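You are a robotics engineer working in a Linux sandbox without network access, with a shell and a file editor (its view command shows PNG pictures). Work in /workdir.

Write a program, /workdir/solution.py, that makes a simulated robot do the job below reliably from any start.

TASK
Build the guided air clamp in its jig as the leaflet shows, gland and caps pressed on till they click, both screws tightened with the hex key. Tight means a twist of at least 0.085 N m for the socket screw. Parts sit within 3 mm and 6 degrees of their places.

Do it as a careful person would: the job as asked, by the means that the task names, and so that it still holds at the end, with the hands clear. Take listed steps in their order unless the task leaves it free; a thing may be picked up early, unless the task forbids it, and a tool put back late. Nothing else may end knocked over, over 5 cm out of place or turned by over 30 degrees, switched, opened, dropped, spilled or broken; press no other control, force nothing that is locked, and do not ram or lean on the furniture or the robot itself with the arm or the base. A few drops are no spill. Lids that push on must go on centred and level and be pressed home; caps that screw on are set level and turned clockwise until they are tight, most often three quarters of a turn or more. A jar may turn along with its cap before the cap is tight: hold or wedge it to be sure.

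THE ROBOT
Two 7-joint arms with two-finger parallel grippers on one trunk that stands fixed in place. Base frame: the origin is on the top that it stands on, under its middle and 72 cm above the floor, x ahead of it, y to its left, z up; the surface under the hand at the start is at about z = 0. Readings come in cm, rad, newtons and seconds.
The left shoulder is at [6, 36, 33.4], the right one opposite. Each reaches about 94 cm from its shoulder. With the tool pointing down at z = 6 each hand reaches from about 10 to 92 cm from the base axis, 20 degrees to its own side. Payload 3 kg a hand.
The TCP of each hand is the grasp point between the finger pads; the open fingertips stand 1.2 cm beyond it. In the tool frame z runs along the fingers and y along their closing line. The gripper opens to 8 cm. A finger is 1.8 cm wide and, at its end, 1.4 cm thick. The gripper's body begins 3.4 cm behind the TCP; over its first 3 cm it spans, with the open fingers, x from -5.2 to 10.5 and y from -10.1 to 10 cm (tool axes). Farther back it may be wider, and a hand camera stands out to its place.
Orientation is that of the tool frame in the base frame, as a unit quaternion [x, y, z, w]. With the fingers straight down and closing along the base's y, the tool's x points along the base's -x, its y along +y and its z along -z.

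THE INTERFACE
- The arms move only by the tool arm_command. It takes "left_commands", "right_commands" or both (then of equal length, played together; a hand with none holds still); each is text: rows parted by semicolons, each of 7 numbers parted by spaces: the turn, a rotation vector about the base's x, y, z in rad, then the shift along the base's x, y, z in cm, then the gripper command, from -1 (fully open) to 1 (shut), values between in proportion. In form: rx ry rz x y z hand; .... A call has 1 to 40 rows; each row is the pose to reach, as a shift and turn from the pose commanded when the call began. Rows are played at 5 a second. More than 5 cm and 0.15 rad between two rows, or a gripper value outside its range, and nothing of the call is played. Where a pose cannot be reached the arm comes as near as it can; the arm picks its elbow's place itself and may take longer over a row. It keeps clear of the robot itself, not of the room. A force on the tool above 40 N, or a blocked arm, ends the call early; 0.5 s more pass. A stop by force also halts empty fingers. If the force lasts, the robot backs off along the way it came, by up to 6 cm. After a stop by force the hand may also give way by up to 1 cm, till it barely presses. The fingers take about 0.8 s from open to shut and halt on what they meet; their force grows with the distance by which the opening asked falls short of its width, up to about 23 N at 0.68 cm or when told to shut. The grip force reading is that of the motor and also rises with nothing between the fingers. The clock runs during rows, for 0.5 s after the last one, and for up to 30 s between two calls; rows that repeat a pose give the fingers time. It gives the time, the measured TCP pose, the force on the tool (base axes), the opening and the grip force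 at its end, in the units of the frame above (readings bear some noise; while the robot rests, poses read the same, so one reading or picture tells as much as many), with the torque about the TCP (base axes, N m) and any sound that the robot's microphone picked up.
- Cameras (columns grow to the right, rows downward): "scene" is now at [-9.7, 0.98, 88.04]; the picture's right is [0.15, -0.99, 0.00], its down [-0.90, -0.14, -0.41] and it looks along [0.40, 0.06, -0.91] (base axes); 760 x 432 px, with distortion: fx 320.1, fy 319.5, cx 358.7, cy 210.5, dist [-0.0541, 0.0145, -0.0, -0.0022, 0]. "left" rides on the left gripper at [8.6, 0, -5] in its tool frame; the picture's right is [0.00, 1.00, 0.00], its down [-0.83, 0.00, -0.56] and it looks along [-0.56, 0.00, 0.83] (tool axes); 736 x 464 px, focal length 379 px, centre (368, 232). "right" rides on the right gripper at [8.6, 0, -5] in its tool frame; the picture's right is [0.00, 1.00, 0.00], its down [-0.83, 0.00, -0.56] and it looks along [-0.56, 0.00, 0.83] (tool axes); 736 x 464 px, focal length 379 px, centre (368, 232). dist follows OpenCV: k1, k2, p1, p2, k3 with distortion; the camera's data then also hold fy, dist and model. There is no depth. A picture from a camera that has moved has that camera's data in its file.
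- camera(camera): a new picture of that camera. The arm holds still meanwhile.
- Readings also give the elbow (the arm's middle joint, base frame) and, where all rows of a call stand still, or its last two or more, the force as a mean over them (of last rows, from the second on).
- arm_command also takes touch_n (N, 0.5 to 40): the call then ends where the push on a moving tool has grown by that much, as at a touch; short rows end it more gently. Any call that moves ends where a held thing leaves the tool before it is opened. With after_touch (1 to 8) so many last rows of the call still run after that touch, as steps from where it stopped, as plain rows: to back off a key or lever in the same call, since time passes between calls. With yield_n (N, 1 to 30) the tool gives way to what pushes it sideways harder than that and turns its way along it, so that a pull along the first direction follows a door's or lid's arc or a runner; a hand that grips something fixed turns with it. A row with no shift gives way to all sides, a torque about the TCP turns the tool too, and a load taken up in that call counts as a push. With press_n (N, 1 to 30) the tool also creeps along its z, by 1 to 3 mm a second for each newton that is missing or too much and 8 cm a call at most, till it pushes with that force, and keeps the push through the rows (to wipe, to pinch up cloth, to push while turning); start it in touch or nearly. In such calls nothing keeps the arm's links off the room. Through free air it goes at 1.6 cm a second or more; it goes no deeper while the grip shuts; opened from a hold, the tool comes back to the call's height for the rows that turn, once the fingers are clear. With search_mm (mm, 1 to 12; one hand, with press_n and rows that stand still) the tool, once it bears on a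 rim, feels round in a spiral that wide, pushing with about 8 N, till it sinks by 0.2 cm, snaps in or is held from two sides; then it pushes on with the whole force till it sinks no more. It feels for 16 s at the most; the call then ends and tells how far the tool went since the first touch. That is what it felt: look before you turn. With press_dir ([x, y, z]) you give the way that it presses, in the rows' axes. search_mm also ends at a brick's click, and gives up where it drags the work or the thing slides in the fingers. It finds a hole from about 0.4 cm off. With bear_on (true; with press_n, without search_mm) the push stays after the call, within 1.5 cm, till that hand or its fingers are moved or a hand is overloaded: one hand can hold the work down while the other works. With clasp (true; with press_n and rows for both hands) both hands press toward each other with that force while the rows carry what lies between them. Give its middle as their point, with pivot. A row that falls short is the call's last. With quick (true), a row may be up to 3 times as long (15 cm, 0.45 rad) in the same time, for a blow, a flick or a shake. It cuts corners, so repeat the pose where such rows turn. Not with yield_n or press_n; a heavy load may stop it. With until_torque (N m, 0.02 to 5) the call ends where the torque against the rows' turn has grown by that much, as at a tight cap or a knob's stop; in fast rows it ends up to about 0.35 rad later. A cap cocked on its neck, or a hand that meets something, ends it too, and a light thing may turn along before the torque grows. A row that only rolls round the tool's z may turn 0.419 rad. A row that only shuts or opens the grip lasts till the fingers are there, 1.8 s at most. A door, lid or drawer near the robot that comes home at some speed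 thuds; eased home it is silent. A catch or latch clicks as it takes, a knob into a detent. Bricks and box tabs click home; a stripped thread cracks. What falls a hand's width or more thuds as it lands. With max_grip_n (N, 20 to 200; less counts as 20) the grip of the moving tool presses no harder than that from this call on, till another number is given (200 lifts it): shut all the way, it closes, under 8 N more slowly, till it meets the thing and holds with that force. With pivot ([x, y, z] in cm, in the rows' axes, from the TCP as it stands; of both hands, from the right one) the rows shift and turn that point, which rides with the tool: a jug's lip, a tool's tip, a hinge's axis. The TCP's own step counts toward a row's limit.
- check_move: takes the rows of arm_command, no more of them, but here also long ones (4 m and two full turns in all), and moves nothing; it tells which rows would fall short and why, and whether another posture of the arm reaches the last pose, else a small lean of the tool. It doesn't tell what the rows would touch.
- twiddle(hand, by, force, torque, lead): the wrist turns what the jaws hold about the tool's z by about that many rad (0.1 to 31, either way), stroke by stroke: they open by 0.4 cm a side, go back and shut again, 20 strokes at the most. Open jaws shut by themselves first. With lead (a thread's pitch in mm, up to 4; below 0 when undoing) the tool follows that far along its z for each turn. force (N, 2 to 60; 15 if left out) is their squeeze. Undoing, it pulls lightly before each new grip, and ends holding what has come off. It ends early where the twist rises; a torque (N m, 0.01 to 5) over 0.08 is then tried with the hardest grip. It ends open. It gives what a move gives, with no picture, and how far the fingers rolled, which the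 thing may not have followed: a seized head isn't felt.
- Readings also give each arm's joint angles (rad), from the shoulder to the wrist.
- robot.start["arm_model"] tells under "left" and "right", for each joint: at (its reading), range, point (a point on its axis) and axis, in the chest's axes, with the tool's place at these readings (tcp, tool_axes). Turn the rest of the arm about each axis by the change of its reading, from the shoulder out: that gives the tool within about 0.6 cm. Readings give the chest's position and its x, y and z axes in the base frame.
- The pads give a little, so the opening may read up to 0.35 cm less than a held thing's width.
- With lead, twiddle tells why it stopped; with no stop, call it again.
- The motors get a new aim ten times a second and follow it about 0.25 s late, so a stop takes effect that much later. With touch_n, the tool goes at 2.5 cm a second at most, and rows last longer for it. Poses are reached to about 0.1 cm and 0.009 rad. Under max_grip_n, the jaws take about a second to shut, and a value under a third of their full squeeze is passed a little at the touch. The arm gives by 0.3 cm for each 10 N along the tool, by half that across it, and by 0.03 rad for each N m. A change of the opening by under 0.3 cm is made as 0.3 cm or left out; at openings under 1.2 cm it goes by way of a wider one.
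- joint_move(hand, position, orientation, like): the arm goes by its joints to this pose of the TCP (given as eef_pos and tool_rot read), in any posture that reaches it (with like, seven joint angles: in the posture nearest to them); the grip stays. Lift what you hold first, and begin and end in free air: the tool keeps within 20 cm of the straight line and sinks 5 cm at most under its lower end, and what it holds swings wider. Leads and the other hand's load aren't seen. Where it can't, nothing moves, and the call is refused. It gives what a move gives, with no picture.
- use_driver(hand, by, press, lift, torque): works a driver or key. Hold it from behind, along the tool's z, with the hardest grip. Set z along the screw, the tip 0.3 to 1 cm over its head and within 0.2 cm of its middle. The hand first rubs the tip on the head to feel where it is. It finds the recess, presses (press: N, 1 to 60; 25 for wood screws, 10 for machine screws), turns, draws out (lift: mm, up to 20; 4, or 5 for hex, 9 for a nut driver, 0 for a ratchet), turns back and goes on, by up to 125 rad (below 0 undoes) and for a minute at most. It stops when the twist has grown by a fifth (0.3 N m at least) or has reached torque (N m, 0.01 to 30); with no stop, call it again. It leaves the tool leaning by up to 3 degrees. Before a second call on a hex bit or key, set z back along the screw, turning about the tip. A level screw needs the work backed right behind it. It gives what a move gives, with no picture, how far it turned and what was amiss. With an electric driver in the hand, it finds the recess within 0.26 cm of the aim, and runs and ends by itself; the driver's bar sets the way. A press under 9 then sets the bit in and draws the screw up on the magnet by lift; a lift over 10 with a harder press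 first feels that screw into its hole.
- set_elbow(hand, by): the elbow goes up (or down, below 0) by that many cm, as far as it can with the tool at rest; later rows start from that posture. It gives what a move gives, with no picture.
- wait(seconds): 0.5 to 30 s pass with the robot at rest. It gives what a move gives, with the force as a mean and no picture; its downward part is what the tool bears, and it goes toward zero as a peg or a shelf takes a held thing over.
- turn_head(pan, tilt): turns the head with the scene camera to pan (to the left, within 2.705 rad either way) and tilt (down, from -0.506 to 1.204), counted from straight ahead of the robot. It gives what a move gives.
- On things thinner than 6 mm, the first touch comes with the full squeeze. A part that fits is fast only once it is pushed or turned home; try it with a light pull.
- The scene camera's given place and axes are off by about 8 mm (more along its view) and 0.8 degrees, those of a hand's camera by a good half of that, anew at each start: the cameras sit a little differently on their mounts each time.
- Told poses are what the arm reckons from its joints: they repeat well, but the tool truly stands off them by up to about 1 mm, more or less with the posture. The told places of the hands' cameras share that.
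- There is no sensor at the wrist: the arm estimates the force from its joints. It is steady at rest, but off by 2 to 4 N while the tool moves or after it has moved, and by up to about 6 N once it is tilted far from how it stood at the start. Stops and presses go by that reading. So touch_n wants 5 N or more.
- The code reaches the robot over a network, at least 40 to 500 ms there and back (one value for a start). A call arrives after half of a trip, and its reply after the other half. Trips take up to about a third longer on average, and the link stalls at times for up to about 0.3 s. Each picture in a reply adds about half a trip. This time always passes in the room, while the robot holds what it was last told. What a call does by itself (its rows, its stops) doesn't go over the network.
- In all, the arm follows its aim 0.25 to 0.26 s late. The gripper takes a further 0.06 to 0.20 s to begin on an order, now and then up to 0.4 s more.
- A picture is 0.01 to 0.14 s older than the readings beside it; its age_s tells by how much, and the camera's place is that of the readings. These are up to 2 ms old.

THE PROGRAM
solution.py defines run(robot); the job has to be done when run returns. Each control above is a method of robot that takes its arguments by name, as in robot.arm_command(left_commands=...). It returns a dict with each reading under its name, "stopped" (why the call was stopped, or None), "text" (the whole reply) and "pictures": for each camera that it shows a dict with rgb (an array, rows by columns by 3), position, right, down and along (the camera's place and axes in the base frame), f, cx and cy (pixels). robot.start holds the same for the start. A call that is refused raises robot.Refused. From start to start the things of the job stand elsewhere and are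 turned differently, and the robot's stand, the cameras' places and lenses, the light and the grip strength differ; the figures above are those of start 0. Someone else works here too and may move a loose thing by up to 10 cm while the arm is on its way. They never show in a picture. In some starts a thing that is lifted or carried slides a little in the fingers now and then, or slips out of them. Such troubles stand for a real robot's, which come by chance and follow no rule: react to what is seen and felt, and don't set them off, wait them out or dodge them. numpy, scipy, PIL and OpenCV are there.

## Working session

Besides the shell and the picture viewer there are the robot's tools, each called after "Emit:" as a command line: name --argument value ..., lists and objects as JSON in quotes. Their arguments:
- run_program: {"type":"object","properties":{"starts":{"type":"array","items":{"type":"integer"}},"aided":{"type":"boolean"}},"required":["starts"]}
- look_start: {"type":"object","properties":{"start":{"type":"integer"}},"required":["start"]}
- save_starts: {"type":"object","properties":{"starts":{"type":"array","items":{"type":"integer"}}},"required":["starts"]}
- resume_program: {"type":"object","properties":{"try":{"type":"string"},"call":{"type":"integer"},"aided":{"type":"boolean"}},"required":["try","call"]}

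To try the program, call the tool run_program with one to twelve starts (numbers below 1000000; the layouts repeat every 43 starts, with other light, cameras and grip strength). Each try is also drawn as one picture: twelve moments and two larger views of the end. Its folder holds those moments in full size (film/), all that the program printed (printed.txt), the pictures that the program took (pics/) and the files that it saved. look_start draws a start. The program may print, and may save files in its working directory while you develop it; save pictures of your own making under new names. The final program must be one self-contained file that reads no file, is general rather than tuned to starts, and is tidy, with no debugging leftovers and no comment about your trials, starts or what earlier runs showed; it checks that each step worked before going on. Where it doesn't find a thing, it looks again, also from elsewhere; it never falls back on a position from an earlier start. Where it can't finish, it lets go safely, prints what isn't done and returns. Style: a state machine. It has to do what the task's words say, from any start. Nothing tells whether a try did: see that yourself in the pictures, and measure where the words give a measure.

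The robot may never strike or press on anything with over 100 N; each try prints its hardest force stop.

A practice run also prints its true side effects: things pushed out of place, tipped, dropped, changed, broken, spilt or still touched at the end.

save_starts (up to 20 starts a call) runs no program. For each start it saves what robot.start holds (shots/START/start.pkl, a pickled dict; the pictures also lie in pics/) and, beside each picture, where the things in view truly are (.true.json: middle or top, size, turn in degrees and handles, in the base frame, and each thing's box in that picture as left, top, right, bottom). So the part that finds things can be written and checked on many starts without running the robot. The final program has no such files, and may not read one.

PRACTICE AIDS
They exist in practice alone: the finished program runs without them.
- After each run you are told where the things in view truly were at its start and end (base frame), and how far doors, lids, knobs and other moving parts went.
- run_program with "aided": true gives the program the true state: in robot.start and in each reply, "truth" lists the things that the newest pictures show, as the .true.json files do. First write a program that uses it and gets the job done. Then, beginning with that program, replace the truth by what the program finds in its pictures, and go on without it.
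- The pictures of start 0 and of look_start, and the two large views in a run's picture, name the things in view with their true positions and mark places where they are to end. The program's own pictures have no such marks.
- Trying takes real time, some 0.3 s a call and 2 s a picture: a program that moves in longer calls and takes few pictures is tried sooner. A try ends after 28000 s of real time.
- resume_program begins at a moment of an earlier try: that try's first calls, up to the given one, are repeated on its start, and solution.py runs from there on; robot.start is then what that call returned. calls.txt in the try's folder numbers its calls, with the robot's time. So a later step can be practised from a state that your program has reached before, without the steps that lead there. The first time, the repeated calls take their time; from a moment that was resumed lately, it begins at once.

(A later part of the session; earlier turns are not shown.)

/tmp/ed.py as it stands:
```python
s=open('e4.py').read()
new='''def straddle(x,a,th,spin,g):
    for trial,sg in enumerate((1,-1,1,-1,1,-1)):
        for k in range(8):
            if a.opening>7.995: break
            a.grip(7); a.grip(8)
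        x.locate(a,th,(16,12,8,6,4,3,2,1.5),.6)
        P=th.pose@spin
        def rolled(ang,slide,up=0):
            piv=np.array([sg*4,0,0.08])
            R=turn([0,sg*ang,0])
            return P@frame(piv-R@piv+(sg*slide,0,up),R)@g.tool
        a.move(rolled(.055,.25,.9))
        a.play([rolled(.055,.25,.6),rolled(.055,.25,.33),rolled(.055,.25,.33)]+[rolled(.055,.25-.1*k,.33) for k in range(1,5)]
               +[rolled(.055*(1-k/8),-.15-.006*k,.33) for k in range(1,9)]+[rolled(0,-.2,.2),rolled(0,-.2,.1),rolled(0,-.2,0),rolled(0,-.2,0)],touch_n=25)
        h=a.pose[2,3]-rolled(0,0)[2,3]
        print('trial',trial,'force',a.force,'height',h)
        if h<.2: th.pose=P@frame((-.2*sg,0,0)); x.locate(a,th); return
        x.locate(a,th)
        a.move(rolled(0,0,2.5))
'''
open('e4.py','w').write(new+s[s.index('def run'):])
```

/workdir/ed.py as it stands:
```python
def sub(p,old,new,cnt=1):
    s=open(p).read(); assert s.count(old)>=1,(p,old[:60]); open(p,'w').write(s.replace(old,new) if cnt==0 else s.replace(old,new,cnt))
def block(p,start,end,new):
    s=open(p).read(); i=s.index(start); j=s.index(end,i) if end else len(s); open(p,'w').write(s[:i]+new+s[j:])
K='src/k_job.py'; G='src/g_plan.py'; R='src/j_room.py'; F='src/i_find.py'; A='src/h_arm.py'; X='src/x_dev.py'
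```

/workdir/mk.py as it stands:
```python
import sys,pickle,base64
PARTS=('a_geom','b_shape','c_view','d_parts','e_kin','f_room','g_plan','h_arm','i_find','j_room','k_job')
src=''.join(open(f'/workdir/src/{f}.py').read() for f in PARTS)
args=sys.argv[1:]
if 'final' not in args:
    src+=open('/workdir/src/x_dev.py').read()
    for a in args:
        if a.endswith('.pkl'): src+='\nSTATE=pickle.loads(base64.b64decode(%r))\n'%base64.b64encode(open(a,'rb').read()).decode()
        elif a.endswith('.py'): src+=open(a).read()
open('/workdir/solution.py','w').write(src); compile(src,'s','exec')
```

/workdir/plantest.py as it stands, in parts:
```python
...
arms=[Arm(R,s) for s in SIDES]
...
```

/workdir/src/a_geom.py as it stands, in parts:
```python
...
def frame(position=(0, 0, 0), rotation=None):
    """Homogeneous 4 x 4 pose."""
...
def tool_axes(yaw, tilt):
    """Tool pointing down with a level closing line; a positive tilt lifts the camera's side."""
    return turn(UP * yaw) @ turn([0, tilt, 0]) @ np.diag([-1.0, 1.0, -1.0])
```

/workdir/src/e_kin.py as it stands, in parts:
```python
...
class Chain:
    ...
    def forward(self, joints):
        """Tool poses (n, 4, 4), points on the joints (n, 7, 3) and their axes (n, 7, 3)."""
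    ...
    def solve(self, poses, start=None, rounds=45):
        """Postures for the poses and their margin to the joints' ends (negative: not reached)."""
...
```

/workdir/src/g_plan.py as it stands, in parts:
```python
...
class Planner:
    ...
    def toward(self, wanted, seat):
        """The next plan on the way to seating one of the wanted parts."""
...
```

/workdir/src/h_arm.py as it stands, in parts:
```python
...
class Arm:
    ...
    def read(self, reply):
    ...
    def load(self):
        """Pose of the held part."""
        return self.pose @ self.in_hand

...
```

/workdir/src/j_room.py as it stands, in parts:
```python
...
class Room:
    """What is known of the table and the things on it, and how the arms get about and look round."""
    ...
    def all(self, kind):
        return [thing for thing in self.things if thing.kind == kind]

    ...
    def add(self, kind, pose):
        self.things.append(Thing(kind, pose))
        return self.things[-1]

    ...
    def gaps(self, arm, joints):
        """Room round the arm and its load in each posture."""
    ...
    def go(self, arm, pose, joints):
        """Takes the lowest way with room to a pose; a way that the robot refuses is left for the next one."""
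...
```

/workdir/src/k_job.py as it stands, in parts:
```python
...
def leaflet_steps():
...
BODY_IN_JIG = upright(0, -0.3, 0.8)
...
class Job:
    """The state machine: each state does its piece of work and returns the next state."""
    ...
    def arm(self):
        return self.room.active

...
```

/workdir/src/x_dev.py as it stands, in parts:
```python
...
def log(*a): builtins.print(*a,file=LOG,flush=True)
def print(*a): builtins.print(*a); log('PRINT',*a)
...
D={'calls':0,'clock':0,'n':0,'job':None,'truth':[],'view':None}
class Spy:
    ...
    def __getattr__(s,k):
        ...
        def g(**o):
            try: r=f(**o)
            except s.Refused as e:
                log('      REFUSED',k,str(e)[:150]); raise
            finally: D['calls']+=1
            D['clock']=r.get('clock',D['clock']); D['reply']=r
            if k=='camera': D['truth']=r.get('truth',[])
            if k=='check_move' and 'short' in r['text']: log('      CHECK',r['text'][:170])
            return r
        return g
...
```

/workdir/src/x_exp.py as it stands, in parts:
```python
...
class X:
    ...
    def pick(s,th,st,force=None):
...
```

```bash
cd /workdir && python summ.py 039
```

```text
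== 039_start1
   c115 gland: sight v34 [0. 0. 0.] [0. 0. 0.] 0.00/82
       SEEK gland [35.44 20.94 0.88] -> (array([33.47, 30.05, 0.87]), 'tilt', 0, 'TRUE [33.5, 30.1, 0.9] tilt 0 yaw -54.0') v38
   c451 block: PLAN block left aside [ 20. -10. 0.] c1.1 tilt -30 from [12.68 -1.81 1.54] grip [-0. 0. 1.
   c495 screw: height 0.81
       height 0.73
       height 0.70
       PRINT Trouble: the screw does not go in.
       put_back call 527 t=1019
       search err [-0.22 0.14 -1.74]
       height -1.04
       sight v98 [0.31 0.05 0. ] [-0. 0. -0.] 0.40/48 alt
       REFUSED joint_move it found no way there; nothing moved
       SEEK screw [19.03 -0.74 1.87] -> (array([19.33, -0.98, 0.4 ]), 'tilt', 86, 'TRUE [19.4, -0.9, 0.4] tilt 85 yaw 48.0') v105
   c562 screw: sight v107 [-0.02 0.15 -0. ] [-0. 0. 0.] 0.48/82 alt
       measure_work v108 [ 0.03 -0.01 -0. ] [ 0.2 -0.1 0.8] 0.50/458
       measure_work v109 [ 0.02 -0.01 0.01] [ 0.1 -0.1 0.9] 0.54/442 alt
       SEAT screw None v109
   c590 screw: height 1.58
       height 1.52
       height 0.89
       PRINT Trouble: the screw does not go in.
       put_back call 622 t=1216
   c632 screw: PLAN screw left aside [20. 0. 0.5] c1.2 tilt 5 from [19.77 -1.36 0.39] grip [0.88 0. 3.22]
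       sight v119 [-0.18 0.09 -0.01] [2.1 2.5 2.2] 0.47/121
       inspect v120 [-0.03 -0.02 -0.01] [0. 0.3 0. ] 0.49/92
   c656 screw: PLAN screw left aside [20. 0. 0.5] c0.9 tilt 5 from [21.62 -0.9 0.49] grip [0.91 0. 3.48] 
       sight v123 [-0.06 0.01 -0. ] [ 0.1 0.2 -0.4] 0.52/121
   c675 screw: PLAN screw left aside [20. 0. 0.5] c1.1 tilt 5 from [21.56 -0.97 0.5 ] grip [0.91 0. 3.48]
       sight v127 [ 0.02 0. -0. ] [ 0. 0.1 -0.1] 0.49/121
   c694 screw: give_up call 694 t=1342
       PRINT Not done: fit the screw, tighten a screw, tighten a screw, put the key back.
       END 1344.0
== 039_start10
   c52 body: REFUSED joint_move it found no way there; nothing moved
       REFUSED joint_move it found no way there; nothing moved
       REFUSED joint_move it found no way there; nothing moved
       PLAN body right aside [16. 14. 0.] c17.5! tilt 15 from [11.15 18.6 2.99] grip [4.3 1.3 5.0
       REFUSED joint_move it found no way there; nothing moved
       REFUSED joint_move it found no way there; nothing moved
       REFUSED joint_move it found no way there; nothing moved
       REFUSED joint_move it found no way there; nothing moved
       PLAN body right aside [16. 14. 0.] c18.2! tilt -15 from [11.15 18.6 2.99] grip [4.3 1.3 5.
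       CHECK right hand would fall short: row 3, 4 (row 3: the arm would meet the robot's body; s
       PLAN body left aside [22. 14. 0.] c21.9! tilt -45 from [11.15 18.6 2.99] grip [1.08 1.3 5.
   c145 ring: PLAN ring left aside [28. 12. 0.] c2.2 tilt 20 from [35.91 0.19 0.45] grip [-0.35 0. 1.72]
   c196 gland: sight v42 [0. 0. 0.] [0. 0. 0.] 0.00/83
       SEEK gland [31.2 21.63 0.91] -> (array([34.79, 25.77, 0.9 ]), 'tilt', 0, 'TRUE [34.8, 25.8, 0.9] tilt 0 yaw 152.0') v46
   c233 bush: search err [ 0.3 0.01 -1.39]
   c258 bush: PRINT Trouble: the right arm was stopped on its way.
   c412 cap: PLAN cap left aside [ 20. -12. 0.] c6.4 tilt -5 from [ 41.67 -15.66 0.77] grip [-0.7 -0. 1
   c451 seal: PLAN seal right aside [ 34. -48. 0.] c6.7 tilt 45 from [ 27.55 -39.98 0.32] grip [ 0. -0. 
       sight v90 [ 0.09 -0.25 -0. ] [ 0. -0. 0.2] 0.20/198
       SEEK seal [ 33.98 -48.01 0.33] -> (array([ 34.5 , -49.05, 0.33]), 'tilt', 0, 'TRUE [34.6, -49.0, 0.4] tilt 0 yaw -150.0') v94
   c498 seal: measure_work v98 [ 0.04 -0.02 -0.03] [-0.1 0.1 0.1] 0.48/188
   c519 block: SEAT block None v102
   c547 screw: SEAT screw None v107
   c569 screw: SEAT screw None v112
   c591 key: PLAN key left aside [ 20. -12. 0.] c0.6 tilt 40 from [ 43.93 -37.16 7.42] grip [-0. -0. 13
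       REFUSED joint_move it found no way there; nothing moved
       REFUSED joint_move it found no way there; nothing moved
       REFUSED joint_move it found no way there; nothing moved
       REFUSED joint_move it found no way there; nothing moved
       PRINT Trouble: the left arm does not get there with the key.
       put_back call 605 t=1184
       search err [ 0.34 -0.12 -4.63]
   c616 key: PLAN key left aside [ 20. -12. 0.] c0.7 tilt 45 from [ 44.22 -37.2 7.43] grip [-0.01 0. 13
       REFUSED joint_move it found no way there; nothing moved
       REFUSED joint_move it found no way there; nothing moved
       REFUSED joint_move it found no way there; nothing moved
       REFUSED joint_move it found no way there; nothing moved
       PRINT Trouble: the left arm does not get there with the key.
       put_back call 630 t=1228
   c641 key: PLAN key left aside [ 20. -12. 0.] c0.8 tilt 45 from [ 44.16 -37.22 7.43] grip [-0.01 0. 1
       REFUSED joint_move it found no way there; nothing moved
       REFUSED joint_move it found no way there; nothing moved
       REFUSED joint_move it found no way there; nothing moved
       REFUSED joint_move it found no way there; nothing moved
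       PRINT Trouble: the left arm does not get there with the key.
       put_back call 655 t=1269
   c666 key: PLAN key left aside [ 20. -12. 0.] c0.8 tilt 45 from [ 44.07 -37.25 7.44] grip [-0.01 0. 1
       REFUSED joint_move it found no way there; nothing moved
       REFUSED joint_move it found no way there; nothing moved
       REFUSED joint_move it found no way there; nothing moved
       REFUSED joint_move it found no way there; nothing moved
       PRINT Trouble: the left arm does not get there with the key.
       put_back call 680 t=1309
       search err [ 0.01 0.24 -4.61]
   c691 key: give_up call 691 t=1332
       PRINT Not done: tighten a screw, tighten a screw, put the key back.
       END 1332.8
== 039_start17
   c96 ring: PLAN ring right aside [22. 20. 0.] c0.6 tilt 0 from [25.82 16.58 0.47] grip [-0. 0. 1.48] 
       inspect v30 [-0.02 0.02 -0.03] [-0. -0.2 -0. ] 0.53/66
   c137 gland: PLAN gland left aside [16. 64. 0.] c14.5! tilt 60 from [ 7.28 46.68 0.9 ] grip [0.7 0. 2.6
   c272 plate: PLAN plate right aside [ 36. -38. 0.] c6.4 tilt 50 from [ 22.03 -31.47 0.6 ] grip [ 2.15 -
   c398 block: PLAN block left aside [ 18. -12. 0.] c1.9 tilt 40 from [ 8.4 -2.96 1.46] grip [ 0. -0.35 3
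       inspect v86 [-0.12 -0.01 -0.03] [-0. -0.7 0. ] 0.48/158
   c442 screw: SEAT screw None v95
   c464 screw: SEAT screw None v100
   c486 key: depths 5.46 5.39 5.32 5.25 5.18 5.12 5.02 4.97 T0.42 T0.39 T0.44 4.93
       PRINT The key slipped out of the fingers.
       SEEK key [14.6 7.96 7.03] -> (array([ 2.65, -0.42, 0.42]), 'tilt', 70, '') v108
   c581 key: give_up call 581 t=1021
       PRINT Not done: put the key back, tighten a screw, put the key back.
       END 1023.6
== 039_start2
   c52 body: PLAN bush left aside [22. -6. 0.] c0.2 tilt 30 from [31.73 0.32 1.27] grip [-0. -0. 3.21] 
       height -0.40
   c136 gland: search err [ 0.04 0.07 -0.57]
   c392 screw: height 1.33
   c435 key: depths 5.46 5.39 5.31 5.22 5.16 5.10 5.02 4.97 T0.09 T0.48 T0.48 4.92
       depths 5.46 5.38 5.29 5.24 5.16 5.09 5.03 4.96 T0.34 T0.27 T0.29 4.90
       search err [-0.03 -0.22 -4.59]
   DONE: 
   c585 : END 1086.8
== 039_start25
   c51 body: PLAN body left aside [20. 12. 0.] c6.2 tilt 55 from [13.64 0.13 3.02] grip [3.22 1.3 5.13]
   c143 gland: [10 press_=28] z=8.29 err [ 0. 0.04 -0.38] f [-1.6, -4.0, 0.0] w 2.99 stopped in row 8 (right hand): the force on the tool passed snap
   c315 cap: REFUSED joint_move it found no way there; nothing moved
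       REFUSED joint_move it found no way there; nothing moved
       REFUSED joint_move it found no way there; nothing moved
       REFUSED joint_move it found no way there; nothing moved
   c350 seal: PLAN seal right aside [ 34. -36. 0.] c9.0 tilt 15 from [ 51.41 -29.99 0.33] grip [0. 0.35 
       sight v76 [ 0.17 -0.01 0. ] [ 0. -0. -1.2] 0.04/196 alt
       SEEK seal [ 33.98 -35.96 0.33] -> None v109
   c454 seal: give_up call 454 t=861
       PRINT Not done: fit the seal, fit the block, fit the screw, fit the screw, tighten a screw, tighten a screw, put the key back.
       END 862.6
== 039_start3
   c52 body: PLAN body right aside [32. 28. 0.] c4.4 tilt 25 from [25.2 27.27 2.99] grip [-3.22 1.3 5.1
   c115 ring: search err [ 0.16 -0.08 -3.25]
   c138 gland: search err [-0.07 0.04 -0.61]
   c332 cap: PLAN cap left aside [30. -8. 0.] c5.2 tilt 5 from [48.3 -9.27 0.75] grip [-0.7 -0. 1.7] w 
   c457 key: depths 5.45 5.39 5.33 5.27 5.17 5.14 5.06 4.98 T0.26 T0.48 T0.48 4.92
       depths 5.50 5.44 5.37 5.28 5.23 5.15 5.05 4.97 T0.02 T0.07 T0.36 4.96 5.33 5.33
       depths T0.07 T0.39 T0.86 5.07
       search err [ 0.03 -0.22 -0.02]
       search err [ 0.14 -0.07 -4.6 ]
       SEAT key None v100
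   DONE: 
   c639 : END 1236.6
== 039_start34
   c51 body: PLAN bush left aside [ 18. -18. 0.] c0.2 tilt 30 from [26.25 -5.88 1.25] grip [-0. 0. 3.21
       height -0.39
   c116 ring: PRINT The ring slipped out of the fingers.
       SEAT ring None v35
       SEEK ring [29.95 -5.05 3.38] -> (array([ 20.85, -17.2 , 0.47]), 'tilt', 0, 'TRUE [20.9, -17.2, 0.5] tilt 180 yaw -156.0') v40
   c142 ring: PLAN ring left aside [26. 10. 0.] c0.8 tilt 30 from [ 20.85 -17.2 0.47] grip [ 0. -0. 1.77
   c386 seal: PLAN seal right aside [ 34. -48. 0.] c5.0 tilt 50 from [ 19.43 -41.45 0.32] grip [0.97 0. 
   c409 seal: measure_work v92 [ 0.04 0. -0.05] [-0. -0.1 0.2] 0.53/159
   c430 block: measure_work v95 [-0.05 -0.07 0.04] [0.3 0.4 0.3] 0.53/518 alt
       SEAT block None v96
   c458 screw: SEAT screw None v101
   c480 screw: SEAT screw 0.53 v106
   c499 key: depths 5.45 5.37 5.29 5.22 5.15 5.24 5.02 4.94 T0.45 T0.56 T0.49 4.91
       depths 5.47 5.42 5.33 5.25 5.19 5.15 5.04 4.97 T-0.03 T0.32 T0.8 4.93
   DONE: 
   c649 : END 1191.3
== 039_start6
   c95 ring: REFUSED joint_move it found no way there; nothing moved
       REFUSED joint_move it found no way there; nothing moved
       REFUSED joint_move it found no way there; nothing moved
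       REFUSED joint_move it found no way there; nothing moved
       REFUSED joint_move it found no way there; nothing moved
       REFUSED joint_move it found no way there; nothing moved
       REFUSED joint_move it found no way there; nothing moved
       REFUSED joint_move it found no way there; nothing moved
   c141 gland: press_with_fingertips call 163 t=358
   c369 block: PRINT Trouble: the left arm was stopped on its way.
   c375 block: PRINT Trouble: the left arm was stopped on its way.
   c376 block: SEEK block [ 39.08 -30.26 1.46] -> (array([ 39.1 , -30.23, 1.49]), 'tilt', 0, 'TRUE [39.0, -30.3, 1.5] tilt 0 yaw -28.0') v78
   c392 block: PLAN block right aside [ 40. -38. 0.] c0.2 tilt 35 from [ 39.1 -30.23 1.49] grip [-0. -0. 
   c416 block: [9 ] z=11.03 err [-0.01 -0.01 5.5 ] f [0.3, 0.8, -0.2] w 4.38 stopped in row 7 (right hand): the arm was blocked; the comm
       SEEK block [ 40.07 -37.96 1.51] -> (array([ 40.05, -37.97, 1.5 ]), 'tilt', 0, 'TRUE [40.0, -37.9, 1.5] tilt 0 yaw -30.0') v87
   c469 screw: sight v97 [-0.01 -0.04 -0. ] [0. 0. 0.] 0.36/94
       SEEK screw [ 44.8 -13.41 1.88] -> (array([ 39.84, -19.92, 0.41]), 'tilt', 86, 'TRUE [26.6, 2.0, 4.8] tilt 0 yaw 91.0') v101
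   c486 screw: give_up call 486 t=986
       PRINT Not done: fit the screw, tighten a screw, tighten a screw, put the key back.
       END 988.3
```

View /workdir/runs/039_start6/film.png

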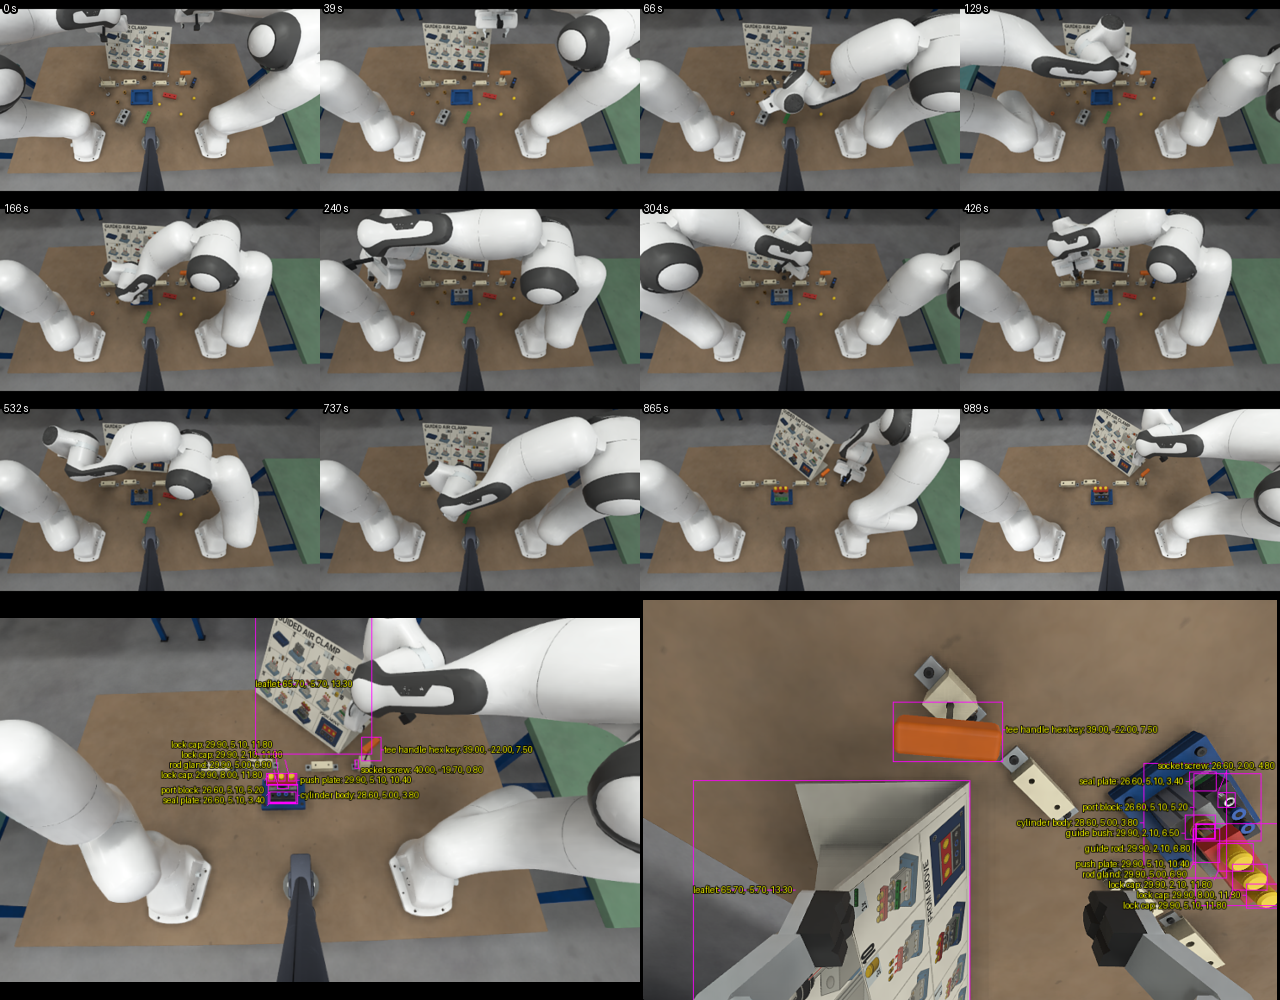

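```bash
cd /workdir && ls runs/039_start6 | grep -v '^[vs][0-9]' ; ls runs/039_start6/film; sed -n 365,420p runs/039_start6/calls.txt | cut -c1-220
```

```text
calls.txt
film
film.png
log.txt
pics
printed.txt
solution.py
00_0s.png
01_39s.png
02_66s.png
03_129s.png
04_166s.png
05_240s.png
06_304s.png
07_426s.png
08_532s.png
09_737s.png
10_865s.png
11_989s.png
365 788.9 s joint_move
366 791.7 s joint_move
367 794.2 s joint_move
368 796.0 s joint_move
369 797.5 s joint_move
370 797.9 s check_move
371 798.2 s camera
372 801.1 s arm_command
373 801.5 s camera
374 803.1 s arm_command
375 806.5 s arm_command
376 808.8 s joint_move
377 810.6 s arm_command
378 811.0 s camera
379 813.3 s joint_move
380 813.7 s camera
381 816.4 s joint_move
382 816.8 s camera
383 819.3 s joint_move
384 819.7 s camera
385 826.8 s arm_command
386 830.5 s joint_move
387 834.2 s joint_move
388 837.0 s joint_move
389 839.8 s joint_move
390 842.7 s joint_move
391 843.0 s check_move
392 843.4 s camera
393 846.3 s arm_command
394 846.7 s camera
395 849.1 s arm_command
396 850.8 s arm_command
397 852.5 s arm_command
398 855.5 s arm_command
399 856.9 s joint_move
400 857.3 s check_move
401 860.2 s arm_command
402 860.6 s camera
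403 862.1 s arm_command
404 865.5 s arm_command
405 867.1 s arm_command
406 868.6 s arm_command
407 869.0 s camera
408 871.9 s arm_command
409 874.3 s joint_move
410 874.7 s check_move
411 875.0 s camera
412 877.4 s arm_command
413 879.7 s arm_command
414 881.3 s joint_move
415 883.2 s arm_command
416 883.6 s camera
417 885.9 s joint_move
418 886.3 s camera
419 888.4 s joint_move
420 888.8 s camera
```

```bash
cd /workdir && grep -n -A40 "choose call 343\|choose call 34[0-9]" runs/039_start6/log.txt | cut -c1-200 | head -70; sed -n 355,380p runs/039_start6/calls.txt | tr '\n' ';'; cat src/e_kin.py | head -36
```

```text
244:choose call 344 t=720 seal
245-   PLAN seal right seat c5.1 tilt 25 from [15.47  2.01  0.35] grip [-0.   -0.25  1.55] w 7.97
246-grasp call 351 t=737 
247-      sight v70 [ 0.01 -0.06  0.01] [0. 0. 0.] 1.00/196
248-insert call 359 t=755 
249-      inspect v71 [ 0.02  0.01 -0.03] [-0.  0. -0.] 1.00/183
250-      measure_work v71 [ 0.1  -0.01  0.06] [-0.1 -0.1 -0.2] 0.71/411
251-      [16 touch_=6] z=4.65 err [-0.03  0.05  0.5 ] f [0.1, 0.7, 0.7] w 7.9 stopped in row 14 (right hand): the force on the tool change  
252-      height 0.15
253-check_seat call 367 t=773 
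254-      measure_work v72 [ 0.05 -0.02  0.02] [-0.1 -0.2 -0.1] 0.58/267
255-      measure_work v72 [ 0.07 -0.03  0.03] [-0.1  0.1 -0.1] 0.67/269
256-      seen_in_seat v72 [-0.08  0.07  0.11] [] 0.87/196
257-      seen_in_seat v72 [-0.07  0.07 -0.35] [] 0.86/196
258-      SEAT seal 0.11 v72
259-choose call 369 t=776 block
260-   PLAN block left seat c5.3 tilt 10 from [ 39.13 -30.34   1.45] grip [-0.   -0.4   3.26] w 3.45
261-PRINT Trouble: the left arm was stopped on its way.
262-back_off call 375 t=794 
263-search call 375 t=794 
264-choose call 375 t=794 block
265-   PLAN block left seat c5.3 tilt 10 from [ 39.13 -30.34   1.45] grip [-0.   -0.4   3.26] w 3.45
266-PRINT Trouble: the left arm was stopped on its way.
267-back_off call 376 t=796 
268-search call 376 t=796 
269-choose call 376 t=796 block
270-   PLAN block left seat c5.3 tilt 10 from [ 39.13 -30.34   1.45] grip [-0.   -0.4   3.26] w 3.45
271-grasp call 379 t=798 
272-      [9 ] z=7.20 err [ 0.52 -0.    1.9 ] f [5.9, 7.1, 31.3] w 4.33   
273-      sight v74 [-0.05  0.08  0.01] [ 0.  -0.   0.2] 0.94/250
274-      [3 touch_=8] z=7.04 err [ 0.61 -0.01  3.02] f [1.1, 0.0, 0.4] w 4.33 stopped in row 1 (left hand): the force on the tool passed i  
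275-back_off call 382 t=803 
276-search call 383 t=806 
277-   SEEK block [ 39.08 -30.26   1.46] -> (array([ 39.1 , -30.23,   1.49]), 'tilt', 0, 'TRUE [39.0, -30.3, 1.5] tilt 0 yaw -28.0') v78
278-choose call 392 t=819 block
279-   PLAN block right aside [ 40. -38.   0.] c0.2 tilt 35 from [ 39.1  -30.23   1.49] grip [-0.  -0.   1.9] w 2.4
280-grasp call 400 t=843 
281-      sight v80 [-0.01 -0.08  0.  ] [0. 0. 0.] 0.89/234
282-      [3 ] z=1.90 err [ 0.01  0.   -0.01] f [-1.7, 0.2, -0.8] w 2.38   
283-set_down call 408 t=857 
284-      inspect v81 [ 0.05  0.03 -0.05] [ 0. -0.  0.] 0.82/167
355 761.6 s arm_command;356 765.3 s arm_command;357 766.8 s arm_command;358 771.3 s arm_command;359 772.8 s arm_command;360 773.1 s camera;361 776.3 s arm_command;362 779.5 s joint_move;363 782.6 s joint_move;364 785.3 s joint_move;365 788.9 s joint_move;366 791.7 s joint_move;367 794.2 s joint_move;368 796.0 s joint_move;369 797.5 s joint_move;370 797.9 s check_move;371 798.2 s camera;372 801.1 s arm_command;373 801.5 s camera;374 803.1 s arm_command;375 806.5 s arm_command;376 808.8 s joint_move;377 810.6 s arm_command;378 811.0 s camera;379 813.3 s joint_move;380 813.7 s camera;
# -------------------------------------------------------------- kinematics

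class Chain:
    """Forward and inverse kinematics of one arm, for many postures at once."""

    def __init__(self, model, chest):
        self.zero = np.array(model["at"], float)
        self.low, self.high = np.array(model["range"], float).T
        self.low[3] = 0.5  # short of the stretched elbow
        self.points = apply(chest, model["point"])
        self.axes = unit(np.array(model["axis"], float) @ chest[:3, :3].T)
        self.tool = chest @ frame(model["tcp"], np.array(model["tool_axes"], float).T)
        self.base = self.points[0]
        self.mirror = np.sign(self.axes[0, 2])

    def forward(self, joints):
        """Tool poses (n, 4, 4), points on the joints (n, 7, 3) and their axes (n, 7, 3)."""
        joints = np.atleast_2d(joints)
        pose = np.tile(np.eye(4), (len(joints), 1, 1))
        points, axes = [], []
        for point, axis, angle in zip(self.points, self.axes, (joints - self.zero).T):
            points.append(pose[:, :3, :3] @ point + pose[:, :3, 3])
            axes.append(pose[:, :3, :3] @ axis)
            step = np.tile(np.eye(4), (len(joints), 1, 1))
            step[:, :3, :3] = turn(angle[:, None] * axis)
            step[:, :3, 3] = point - step[:, :3, :3] @ point
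            pose = pose @ step
        return pose @ self.tool, np.stack(points, 1), np.stack(axes, 1)

    def seed(self, poses):
        """Elbow-up postures that point toward the poses."""
        wrist = poses[:, :3, 3] - 20.7 * poses[:, :3, 2] - self.base
        bearing = np.arctan2(wrist[:, 1], wrist[:, 0])
        joints = np.tile([0.0, 0.2, 0.0, 2.3, 0.0, 0.9, 0.0], (len(poses), 1))
        joints[:, 0] = self.mirror * bearing
```

```bash
cd /workdir && cat > lt.py <<'EOF'
import sys,glob,pickle,numpy as np
name=sys.argv[2]
for d in sorted(glob.glob(f'runs/{sys.argv[1]}*')):
    last=None; out=[]
    for f in sorted(glob.glob(d+'/v*.pkl')):
        v=pickle.load(open(f,'rb'))
        c=[(tuple(t['centre']),t['yaw'],t['tilt']) for t in v['truth'] if name in t['name']]
        if c and c!=last: out.append(f'{f[-8:-4]} '+' '.join(f'{a} {b:.0f} t{t}' for a,b,t in c)); last=c
    print(d[5:],*out,sep='\n    ' if len(out)>1 else ' ')
    if name=='leaflet':
        P=[p for k,p,_ in v['things'] if k=='leaflet']
        if P: print('     model',P[0][:2,3].round(1),np.degrees(np.arctan2(P[0][1,0],P[0][0,0])).round())
EOF
python lt.py 039 leaflet; python lt.py 037 leaflet | grep -v model
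```

```text
039_start1 v001 (65.8, 3.4, 13.3) -93 t0
     model [65.8  3.3] -93.0
039_start10
    v030 (56.6, -21.2, 13.3) -91 t0
    v101 (56.4, -16.2, 13.3) -90 t0
     model [ 54.7 -21.2] -93.0
039_start17 v001 (56.7, 10.1, 13.3) -92 t0
     model [56.6  9.9] -92.0
039_start2
     model [61.4 -0.2] -100.0
039_start25
    v005 (67.1, -25.9, 13.3) -88 t0
    v096 (67.2, -25.9, 13.3) -87 t0
     model [ 67.1 -26.1] -88.0
039_start3
     model [62.4  1.4] -91.0
039_start34 v001 (59.6, -0.1, 13.3) -96 t0
     model [59.6 -0.1] -96.0
039_start6
    v009 (59.6, 7.1, 13.3) -96 t0
    v074 (60.5, -9.0, 13.3) -140 t0
    v080 (62.9, -7.4, 13.3) -137 t0
    v086 (63.5, -6.4, 13.3) -137 t0
    v089 (64.6, -6.2, 13.3) -135 t0
    v096 (65.0, -6.1, 13.3) -134 t0
     model [59.7  7. ] -96.0
037_start0 v026 (61.9, 5.5, 13.3) -87 t0
037_start1 v001 (65.8, 3.4, 13.3) -93 t0
037_start2
037_start3
037_start4
037_start6 v009 (59.6, 7.1, 13.3) -96 t0
037_start7
037_start8 v001 (68.5, 9.4, 13.3) -90 t0
```

```bash
cd /workdir && cat > /tmp/a.py <<'EOF'
exec(open('vw.py').read().split("if __name__")[0])
import itertools
for f in sorted(glob.glob('runs/039_start6/v*.pkl')):
    v=pickle.load(open(f,'rb'))
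    c=[(tuple(t['centre']),t['yaw']) for t in v['truth'] if 'leaflet' in t['name']]
    if c: print(f[-8:-4],c,end='; ')
EOF
python /tmp/a.py; python vw.py 039_start6 69,70,72,73,74,75 "(0,0,736,464)" .6; grep -n -B3 -A12 "was stopped" runs/039_start10/log.txt | cut -c1-180
```

```text
v009 [((59.6, 7.1, 13.3), -96.0)]; v025 [((59.6, 7.1, 13.3), -96.0)]; v026 [((59.6, 7.1, 13.3), -96.0)]; v045 [((59.6, 7.1, 13.3), -96.0)]; v046 [((59.6, 7.1, 13.3), -96.0)]; v049 [((59.6, 7.1, 13.3), -96.0)]; v050 [((59.6, 7.1, 13.3), -96.0)]; v051 [((59.6, 7.1, 13.3), -96.0)]; v052 [((59.6, 7.1, 13.3), -96.0)]; v054 [((59.6, 7.1, 13.3), -96.0)]; v067 [((59.6, 7.1, 13.3), -96.0)]; v068 [((59.6, 7.1, 13.3), -96.0)]; v074 [((60.5, -9.0, 13.3), -140.0)]; v078 [((60.5, -9.0, 13.3), -140.0)]; v080 [((62.9, -7.4, 13.3), -137.0)]; v081 [((62.9, -7.4, 13.3), -137.0)]; v082 [((62.9, -7.4, 13.3), -137.0)]; v083 [((62.9, -7.4, 13.3), -137.0)]; v086 [((63.5, -6.4, 13.3), -137.0)]; v088 [((63.5, -6.4, 13.3), -137.0)]; v089 [((64.6, -6.2, 13.3), -135.0)]; v096 [((65.0, -6.1, 13.3), -134.0)]; 134-      SEAT bush 0.02 v54
135-choose call 258 t=540 bush
136-   PLAN bush right seat c0.3 tilt 30 from [25.66 25.23  1.23] grip [ 0.   -0.    3.21] w 2.13
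137:PRINT Trouble: the right arm was stopped on its way.
138-back_off call 265 t=559 
139-search call 265 t=559 
140-choose call 265 t=559 bush
141-   PLAN bush right seat c0.3 tilt 30 from [25.66 25.23  1.23] grip [ 0.   -0.    3.21] w 2.13
142-grasp call 270 t=565 
143-      sight v56 [ 0.04  0.01 -0.  ] [-0.  0.  0.] 0.82/99
144-      [3 ] z=3.19 err [ 0.   -0.01 -0.01] f [-2.2, 1.4, 0.0] w 1.92   
145-insert call 278 t=579 
146-      inspect v57 [0.07 0.02 0.01] [-0.  -0.6 -0. ] 0.71/77
147-      inspect v57 [ 0.02  0.   -0.1 ] [-0.  -0.3 -0. ] 0.59/78
148-      inspect v57 [ 0.04  0.01 -0.02] [-0.   3.3 -0. ] 0.61/84
149-      inspect v57 [0.09 0.02 0.01] [-0.   4.7 -0. ] 0.73/77
```

View /workdir/v/a.png

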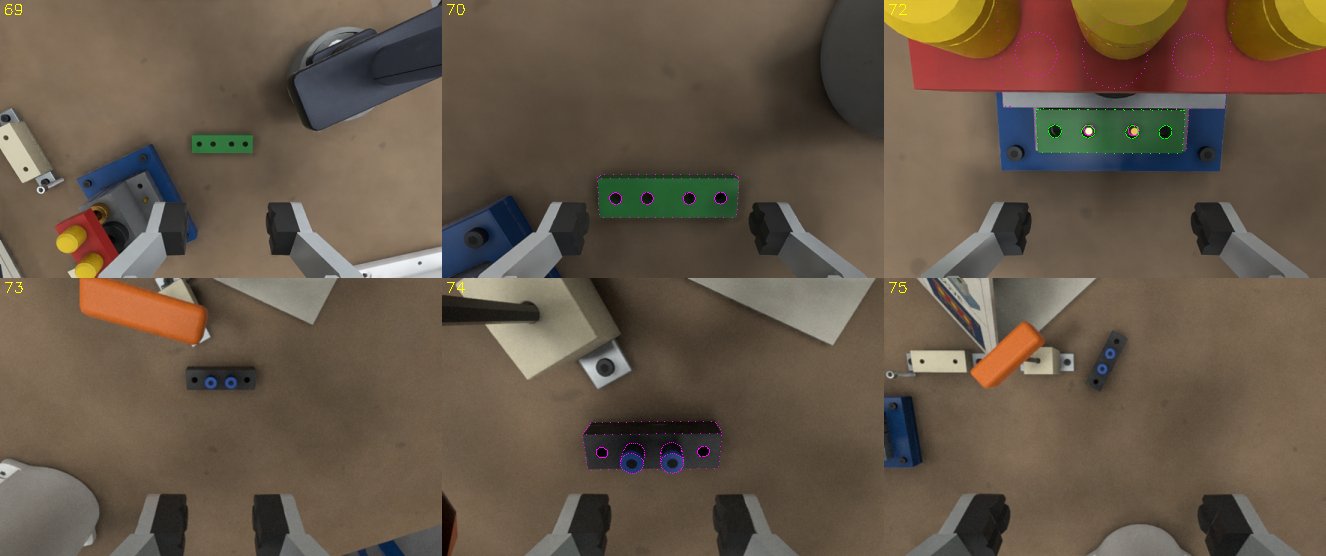

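```bash
cd /workdir && cat > off.py <<'EOF'
exec(open('plantest.py').read().split("if __name__")[0])
def load(f):
    S=pickle.load(open(f,'rb')); room=Room.__new__(Room); room.arms=arms; room.things=[]; room.table=S['table']; room.active=arms[S['active']]
    for k,p,ft in S['things']: room.add(k,p).fitted=ft
    for a in arms: a.shunned=[]
    return room,room.all('jig')[0].pose@BODY_IN_JIG,leaflet_steps()[-S['left']]
EOF
cat > /tmp/a.py <<'EOF'
exec(open('off.py').read())
for f in ('runs/039_start6/s0369.pkl','runs/039_start10/s0258.pkl'):
  room,B,step=load(f)
  p=Planner(room).toward([t for t in room.all(step.kind) if not t.fitted],B@step.seat); arm=p.arm
  print(arm.side,p.pick.hover[:3,3],p.pick.above)
  pose=frame((-26, 76 * arm.sign, 46), tool_axes(2.25 * arm.sign, 0)); arm.joints=arm.chain.solve([pose])[0][0]; arm.pose=pose
  def swing(pose,j):
    path=np.linspace(arm.joints,j,9); T=arm.chain.forward(path)[0]
    print('swing',j); 
    for t,g in zip(T,room.gaps(arm,path)): print('   ',t[:3,3].round(1),round(g,1))
    arm.joints=j; arm.pose=pose
  arm.swing=swing; arm.move=lambda *a:print('move')
  room.go(arm,p.pick.hover,p.pick.above)
EOF
python /tmp/a.py | cut -c1-100 | paste -sd' ' | sed 's/swing/\nswing/g; s/  */ /g'
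```

```text
left [ 38.937 -30.697 21.258] [ 1.145 0.834 0.001 1.099 -0.144 1.318 -0.871] 
swing [-1.114 0.166 0. 1.574 -0.046 1.438 -0.297] [-26. 76. 46.] 3.0 [-20.8 81.1 45.9] 3.0 [-14.7 85.5 45.8] 3.0 [-7.9 89.1 45.6] 3.0 [-0.5 91.7 45.4] 3.0 [ 7.3 93.2 45.1] 3.0 [15.5 93.6 44.7] 3.0 [23.7 92.8 44.4] 3.0 [32. 90.8 43.9] 3.0 
swing [ 0.018 0.491 0. 1.226 -0.092 1.497 -0.599] [32. 90.8 43.9] 3.0 [40. 87.6 43.4] 3.0 [47.5 83.1 42.9] 3.0 [54.5 77.6 42.3] 3.0 [60.7 70.9 41.7] 3.0 [65.9 63.4 41. ] 3.0 [70.1 55. 40.3] 3.0 [73. 46. 39.6] 3.0 [74.7 36.6 38.8] 3.0 
swing [ 1.15 0.815 0. 0.878 -0.138 1.556 -0.902] [74.7 36.6 38.8] 3.0 [74.9 26.9 38. ] 3.0 [73.8 17.1 37.1] 3.0 [71.2 7.5 36.2] 3.0 [67.2 -1.7 35.3] 3.0 [ 61.9 -10.3 34.3] 3.0 [ 55.3 -18.1 33.3] 3.0 [ 47.6 -25. 32.3] 3.0 [ 38.9 -30.7 31.3] 3.0 
swing [ 1.145 0.834 0.001 1.099 -0.144 1.318 -0.871] [ 38.9 -30.7 31.3] 3.0 [ 39. -30.8 30. ] 3.0 [ 39. -30.9 28.8] 3.0 [ 39.1 -30.9 27.5] 3.0 [ 39.1 -30.9 26.3] 3.0 [ 39.1 -30.9 25. ] 3.0 [ 39. -30.9 23.7] 3.0 [ 39. -30.8 22.5] 3.0 [ 38.9 -30.7 21.3] 3.0 right [25.659 25.234 21.209] [1.165 0.683 0. 1.353 0.304 1.54 0.564] 
swing [-1.112 0.1 0. 1.683 0.102 1.501 0.21 ] [-26. -76. 46.] 3.0 [-20.2 -80.8 45.6] 3.0 [-13.6 -84.8 45.2] 3.0 [ -6.4 -87.8 44.8] 3.0 [ 1.2 -89.7 44.4] 3.0 [ 9.1 -90.5 43.9] 3.0 [ 17.1 -90.1 43.4] 3.0 [ 25.1 -88.5 42.9] 3.0 [ 32.9 -85.7 42.4] 3.0 
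swing [0.023 0.36 0.001 1.444 0.203 1.623 0.416] [ 32.9 -85.7 42.4] 3.0 [ 40.2 -81.8 41.8] 3.0 [ 46.9 -76.7 41.2] 3.0 [ 52.9 -70.7 40.6] 3.0 [ 57.9 -63.8 40. ] 3.0 [ 61.9 -56.1 39.4] 3.0 [ 64.8 -47.9 38.7] 3.0 [ 66.4 -39.2 38. ] 3.0 [ 66.7 -30.3 37.3] 3.0 
swing [1.157 0.62 0.001 1.205 0.305 1.744 0.622] [ 66.7 -30.3 37.3] 3.0 [ 65.7 -21.5 36.6] 3.0 [ 63.4 -12.7 35.9] 3.0 [59.8 -4.4 35.1] 3.0 [55. 3.3 34.4] 3.0 [49. 10.3 33.6] 3.0 [42. 16.4 32.8] 3.0 [34.2 21.4 32. ] 3.0 [25.7 25.2 31.2] 3.0 
swing [1.165 0.683 0. 1.353 0.304 1.54 0.564] [25.7 25.2 31.2] 3.0 [25.7 25.3 30. ] 3.0 [25.7 25.4 28.7] 3.0 [25.7 25.5 27.4] 3.0 [25.7 25.5 26.2] 3.0 [25.7 25.5 24.9] 3.0 [25.7 25.4 23.7] 3.0 [25.7 25.3 22.5] 3.0 [25.7 25.2 21.2] 3.0
```

```bash
cd /workdir && cat > /tmp/p.py <<'EOF'
exec(open('ed.py').read())
sub(X,'''            try: r=f(**o)
            except s.Refused as e:
                log('      REFUSED',k,str(e)[:150]); raise
            finally: D['calls']+=1
''','''            try: r=f(**o)
            except s.Refused as e:
                log('      REFUSED',k,str(e)[:150],np.round(o.get('position',0),1)); raise
            D['calls']+=1
            if k=='joint_move':
                h=o['hand']; d=np.abs(np.subtract(r[h+'_joint angles'],o['like'])).max()
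                if r['stopped'] or d>.4: log('      SWING',h,'to',np.round(o['position'],1),'at',r[h+'_eef_pos'],'like',np.round(o['like'],2),'got',np.round(r[h+'_joint angles'],2),r['stopped'])
''')
EOF
python /tmp/p.py; cat > e1.py <<'EOF'

_sw=Arm.swing
def sw(a,pose,j):
    log('  swing',a.side,a.pose[:3,3],'->',pose[:3,3],'from',a.joints,'like',j)
    try: _sw(a,pose,j)
    finally: log('     got',a.pose[:3,3],a.joints,D['reply']['text'][:200].replace('\n',' '),D['reply'][a.side+'_force'])
Arm.swing=sw
def grasp(job): return None
Job.grasp=grasp
Job.back_off=grasp
EOF
python mk.py runs/039_start6/s0369.pkl e1.py
```

```text
(no output)
```

Emit:
resume_program --try "039_start6" --call 361 --aided true

```text
start 6: the program ran to its end; ended at 785 s after 6 calls; force stops 2, the hardest at 40 N; side effects: none; picture: runs/040_start6/film.png
truly, at the start (base frame, cm): cylinder body middle [15.3, 16.3, 3.0], turned 156.0 degrees; piston middle [31.6, 27.2, 5.2], turned -115.0 degrees; bumper ring middle [18.8, 36.0, 0.5], turned -23.0 degrees; guide bush middle [25.5, 20.4, 1.3], turned -173.0 degrees; guide rod middle [39.0, 30.5, 5.6], turned -90.0 degrees; guide bush middle [32.3, 16.1, 1.3], turned 103.0 degrees; guide rod middle [39.0, 24.5, 5.6], turned -90.0 degrees; push plate middle [29.6, -13.3, 0.6], turned 75.0 degrees; seal plate middle [15.4, 1.9, 0.4], turned -25.0 degrees; port block middle [39.0, -30.3, 1.5], turned -28.0 degrees; rod gland middle [43.5, 3.4, 0.9], turned 140.0 degrees; lock cap middle [16.9, -19.4, 0.8], turned -33.0 degrees; lock cap middle [27.4, -29.0, 0.8], turned -78.0 degrees; lock cap middle [23.7, -6.3, 0.8], turned 157.0 degrees; tee handle hex key middle [39.0, -22.0, 7.5], turned -90.0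 degrees; leaflet middle [59.6, 7.1, 13.3], turned -96.0 degrees
truly, at the end (base frame, cm): cylinder body middle [28.6, 5.1, 3.8], turned -90.0 degrees; piston middle [30.0, 5.1, 6.8], turned -84.0 degrees; guide bush middle [30.0, 2.1, 6.5], turned 174.0 degrees; guide bush middle [30.0, 8.0, 6.5], turned 179.0 degrees; push plate middle [20.0, -12.1, 0.6], turned 79.0 degrees; seal plate middle [26.6, 5.1, 3.4], turned 90.0 degrees; port block middle [39.0, -30.3, 1.5], turned -28.0 degrees; rod gland middle [29.9, 5.1, 6.9], turned 146.0 degrees; lock cap middle [30.0, 2.0, 11.8], turned -107.0 degrees; lock cap middle [30.0, 7.9, 11.8], turned -110.0 degrees; lock cap middle [23.6, -6.1, 0.8], turned 155.0 degrees; socket screw middle [42.6, -14.3, 0.4], turned 81.0 degrees; leaflet middle [55.9, 4.3, 13.3], turned -105.0 degrees; tee handle hex key middle [39.0, -22.0, 7.5], turned -90.0 degrees
Trouble: the left arm was stopped on its way.
```

```bash
cd /workdir && cut -c1-330 runs/040_start6/log.txt
```

```text
choose call 0 t=0 block
   PLAN block left seat c5.3 tilt 10 from [ 39.13 -30.34   1.45] grip [-0.   -0.4   3.26] w 3.45
  swing right [22.43  5.02 20.51] -> [ 54.89 -35.98  28.57] from [ 1.13 -0.13  0.14  2.62 -0.71  0.63 -1.29] like [ 0.   -0.14  0.1   2.39 -0.47  0.88 -0.86]
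     got [ 54.87 -35.96  28.62] [ 0.07 -0.14  0.03  2.39 -0.48  0.88 -0.85] clock: 769.7 left_eef_pos: [-26.0, 75.99, 45.99] left_tool_rot: [0.902, -0.431, 0.002, 0.001] left_force: [1.4, 0.5, 0.0] left_ft_torque: [-0.17, 0.15, 0.14] left_gripper_width: 2.74 left_grasp_force: [0.0, 1.3, -1.2]
  swing right [ 54.87 -35.96  28.62] -> [ 27.21 -82.38  36.97] from [ 0.07 -0.14  0.03  2.39 -0.48  0.88 -0.85] like [-1.12 -0.15  0.05  2.15 -0.24  1.13 -0.43]
     got [ 27.3  -82.33  36.9 ] [-1.14 -0.15  0.07  2.16 -0.24  1.13 -0.43] clock: 773.4 left_eef_pos: [-26.02, 75.99, 45.99] left_tool_rot: [0.902, -0.431, 0.002, 0.001] left_force: [1.5, 0.4, -0.4] left_ft_torque: [-0.16, 0.14, 0.15] left_gripper_width: 2.74 left_grasp_forc [0.8, 0.3, -1.3]
  swing right [ 27.3  -82.33  36.9 ] -> [-26. -76.  46.] from [-1.14 -0.15  0.07  2.16 -0.24  1.13 -0.43] like [-2.25 -0.16  0.    1.92 -0.    1.38  0.  ]
     got [-25.97 -75.89  45.98] [-2.29 -0.16  0.04  1.92  0.01  1.38 -0.  ] clock: 776.4 left_eef_pos: [-26.0, 76.0, 45.99] left_tool_rot: [0.902, -0.432, 0.002, 0.001] left_force: [1.6, 0.5, -0.5] left_ft_torque: [-0.18, 0.11, 0.15] left_gripper_width: 2.74 left_grasp_force: [0.8, 0.9, -1.3]
  swing left [-26.01  75.99  45.99] -> [32.26 90.89 40.74] from [-2.15 -0.16 -0.09  1.92 -0.01  1.38  0.01] like [-1.05  0.17 -0.06  1.64 -0.06  1.36 -0.28]
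     got [32.32 90.88 40.77] [-1.13  0.17  0.02  1.64 -0.07  1.36 -0.27] clock: 779.4 left_eef_pos: [32.32, 90.88, 40.77] left_tool_rot: [-0.397, 0.917, 0.013, -0.037] left_force: [1.6, -0.8, 0.0] left_ft_torque: [-0.04, 0.34, 0.01] left_gripper_width: 2.74 left_grasp_forc [1.6, -0.8, 0.0]
  swing left [32.32 90.88 40.77] -> [74.9  36.3  32.27] from [-1.13  0.17  0.02  1.64 -0.07  1.36 -0.27] like [ 0.05  0.5  -0.03  1.37 -0.1   1.34 -0.58]
     got [74.85 36.35 32.25] [ 0.04  0.5  -0.02  1.38 -0.11  1.34 -0.57] clock: 783.0 left_eef_pos: [74.85, 36.35, 32.25] left_tool_rot: [0.307, 0.949, 0.045, -0.051] left_force: [1.1, 0.1, 0.1] left_ft_torque: [-0.14, 0.3, 0.02] left_gripper_width: 2.74 left_grasp_force:  [1.1, 0.1, 0.1]
  swing left [74.85 36.35 32.25] -> [ 38.94 -30.7   21.26] from [ 0.04  0.5  -0.02  1.38 -0.11  1.34 -0.57] like [ 1.15  0.83  0.    1.1  -0.14  1.32 -0.87]
      SWING left to [ 38.9 -30.7  21.3] at [61.46, -10.96, 25.68] like [ 1.15  0.83  0.    1.1  -0.14  1.32 -0.87] got [ 0.73  0.72  0.01  1.19 -0.14  1.34 -0.76] stopped (left hand): the force on the tool passed its limit at 40 N (the readings are from after the stop); the commanded pose is now the measured one
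     got [ 61.46 -10.96  25.68] [ 0.73  0.72  0.01  1.19 -0.14  1.34 -0.76] clock: 785.2 left_eef_pos: [61.46, -10.96, 25.68] left_tool_rot: [0.693, 0.716, 0.066, -0.052] left_force: [2.5, 1.8, -0.4] left_ft_torque: [-0.24, 0.13, 0.14] left_gripper_width: 2.74 left_grasp_forc [2.5, 1.8, -0.4]
PRINT Trouble: the left arm was stopped on its way.
END 785.2
```

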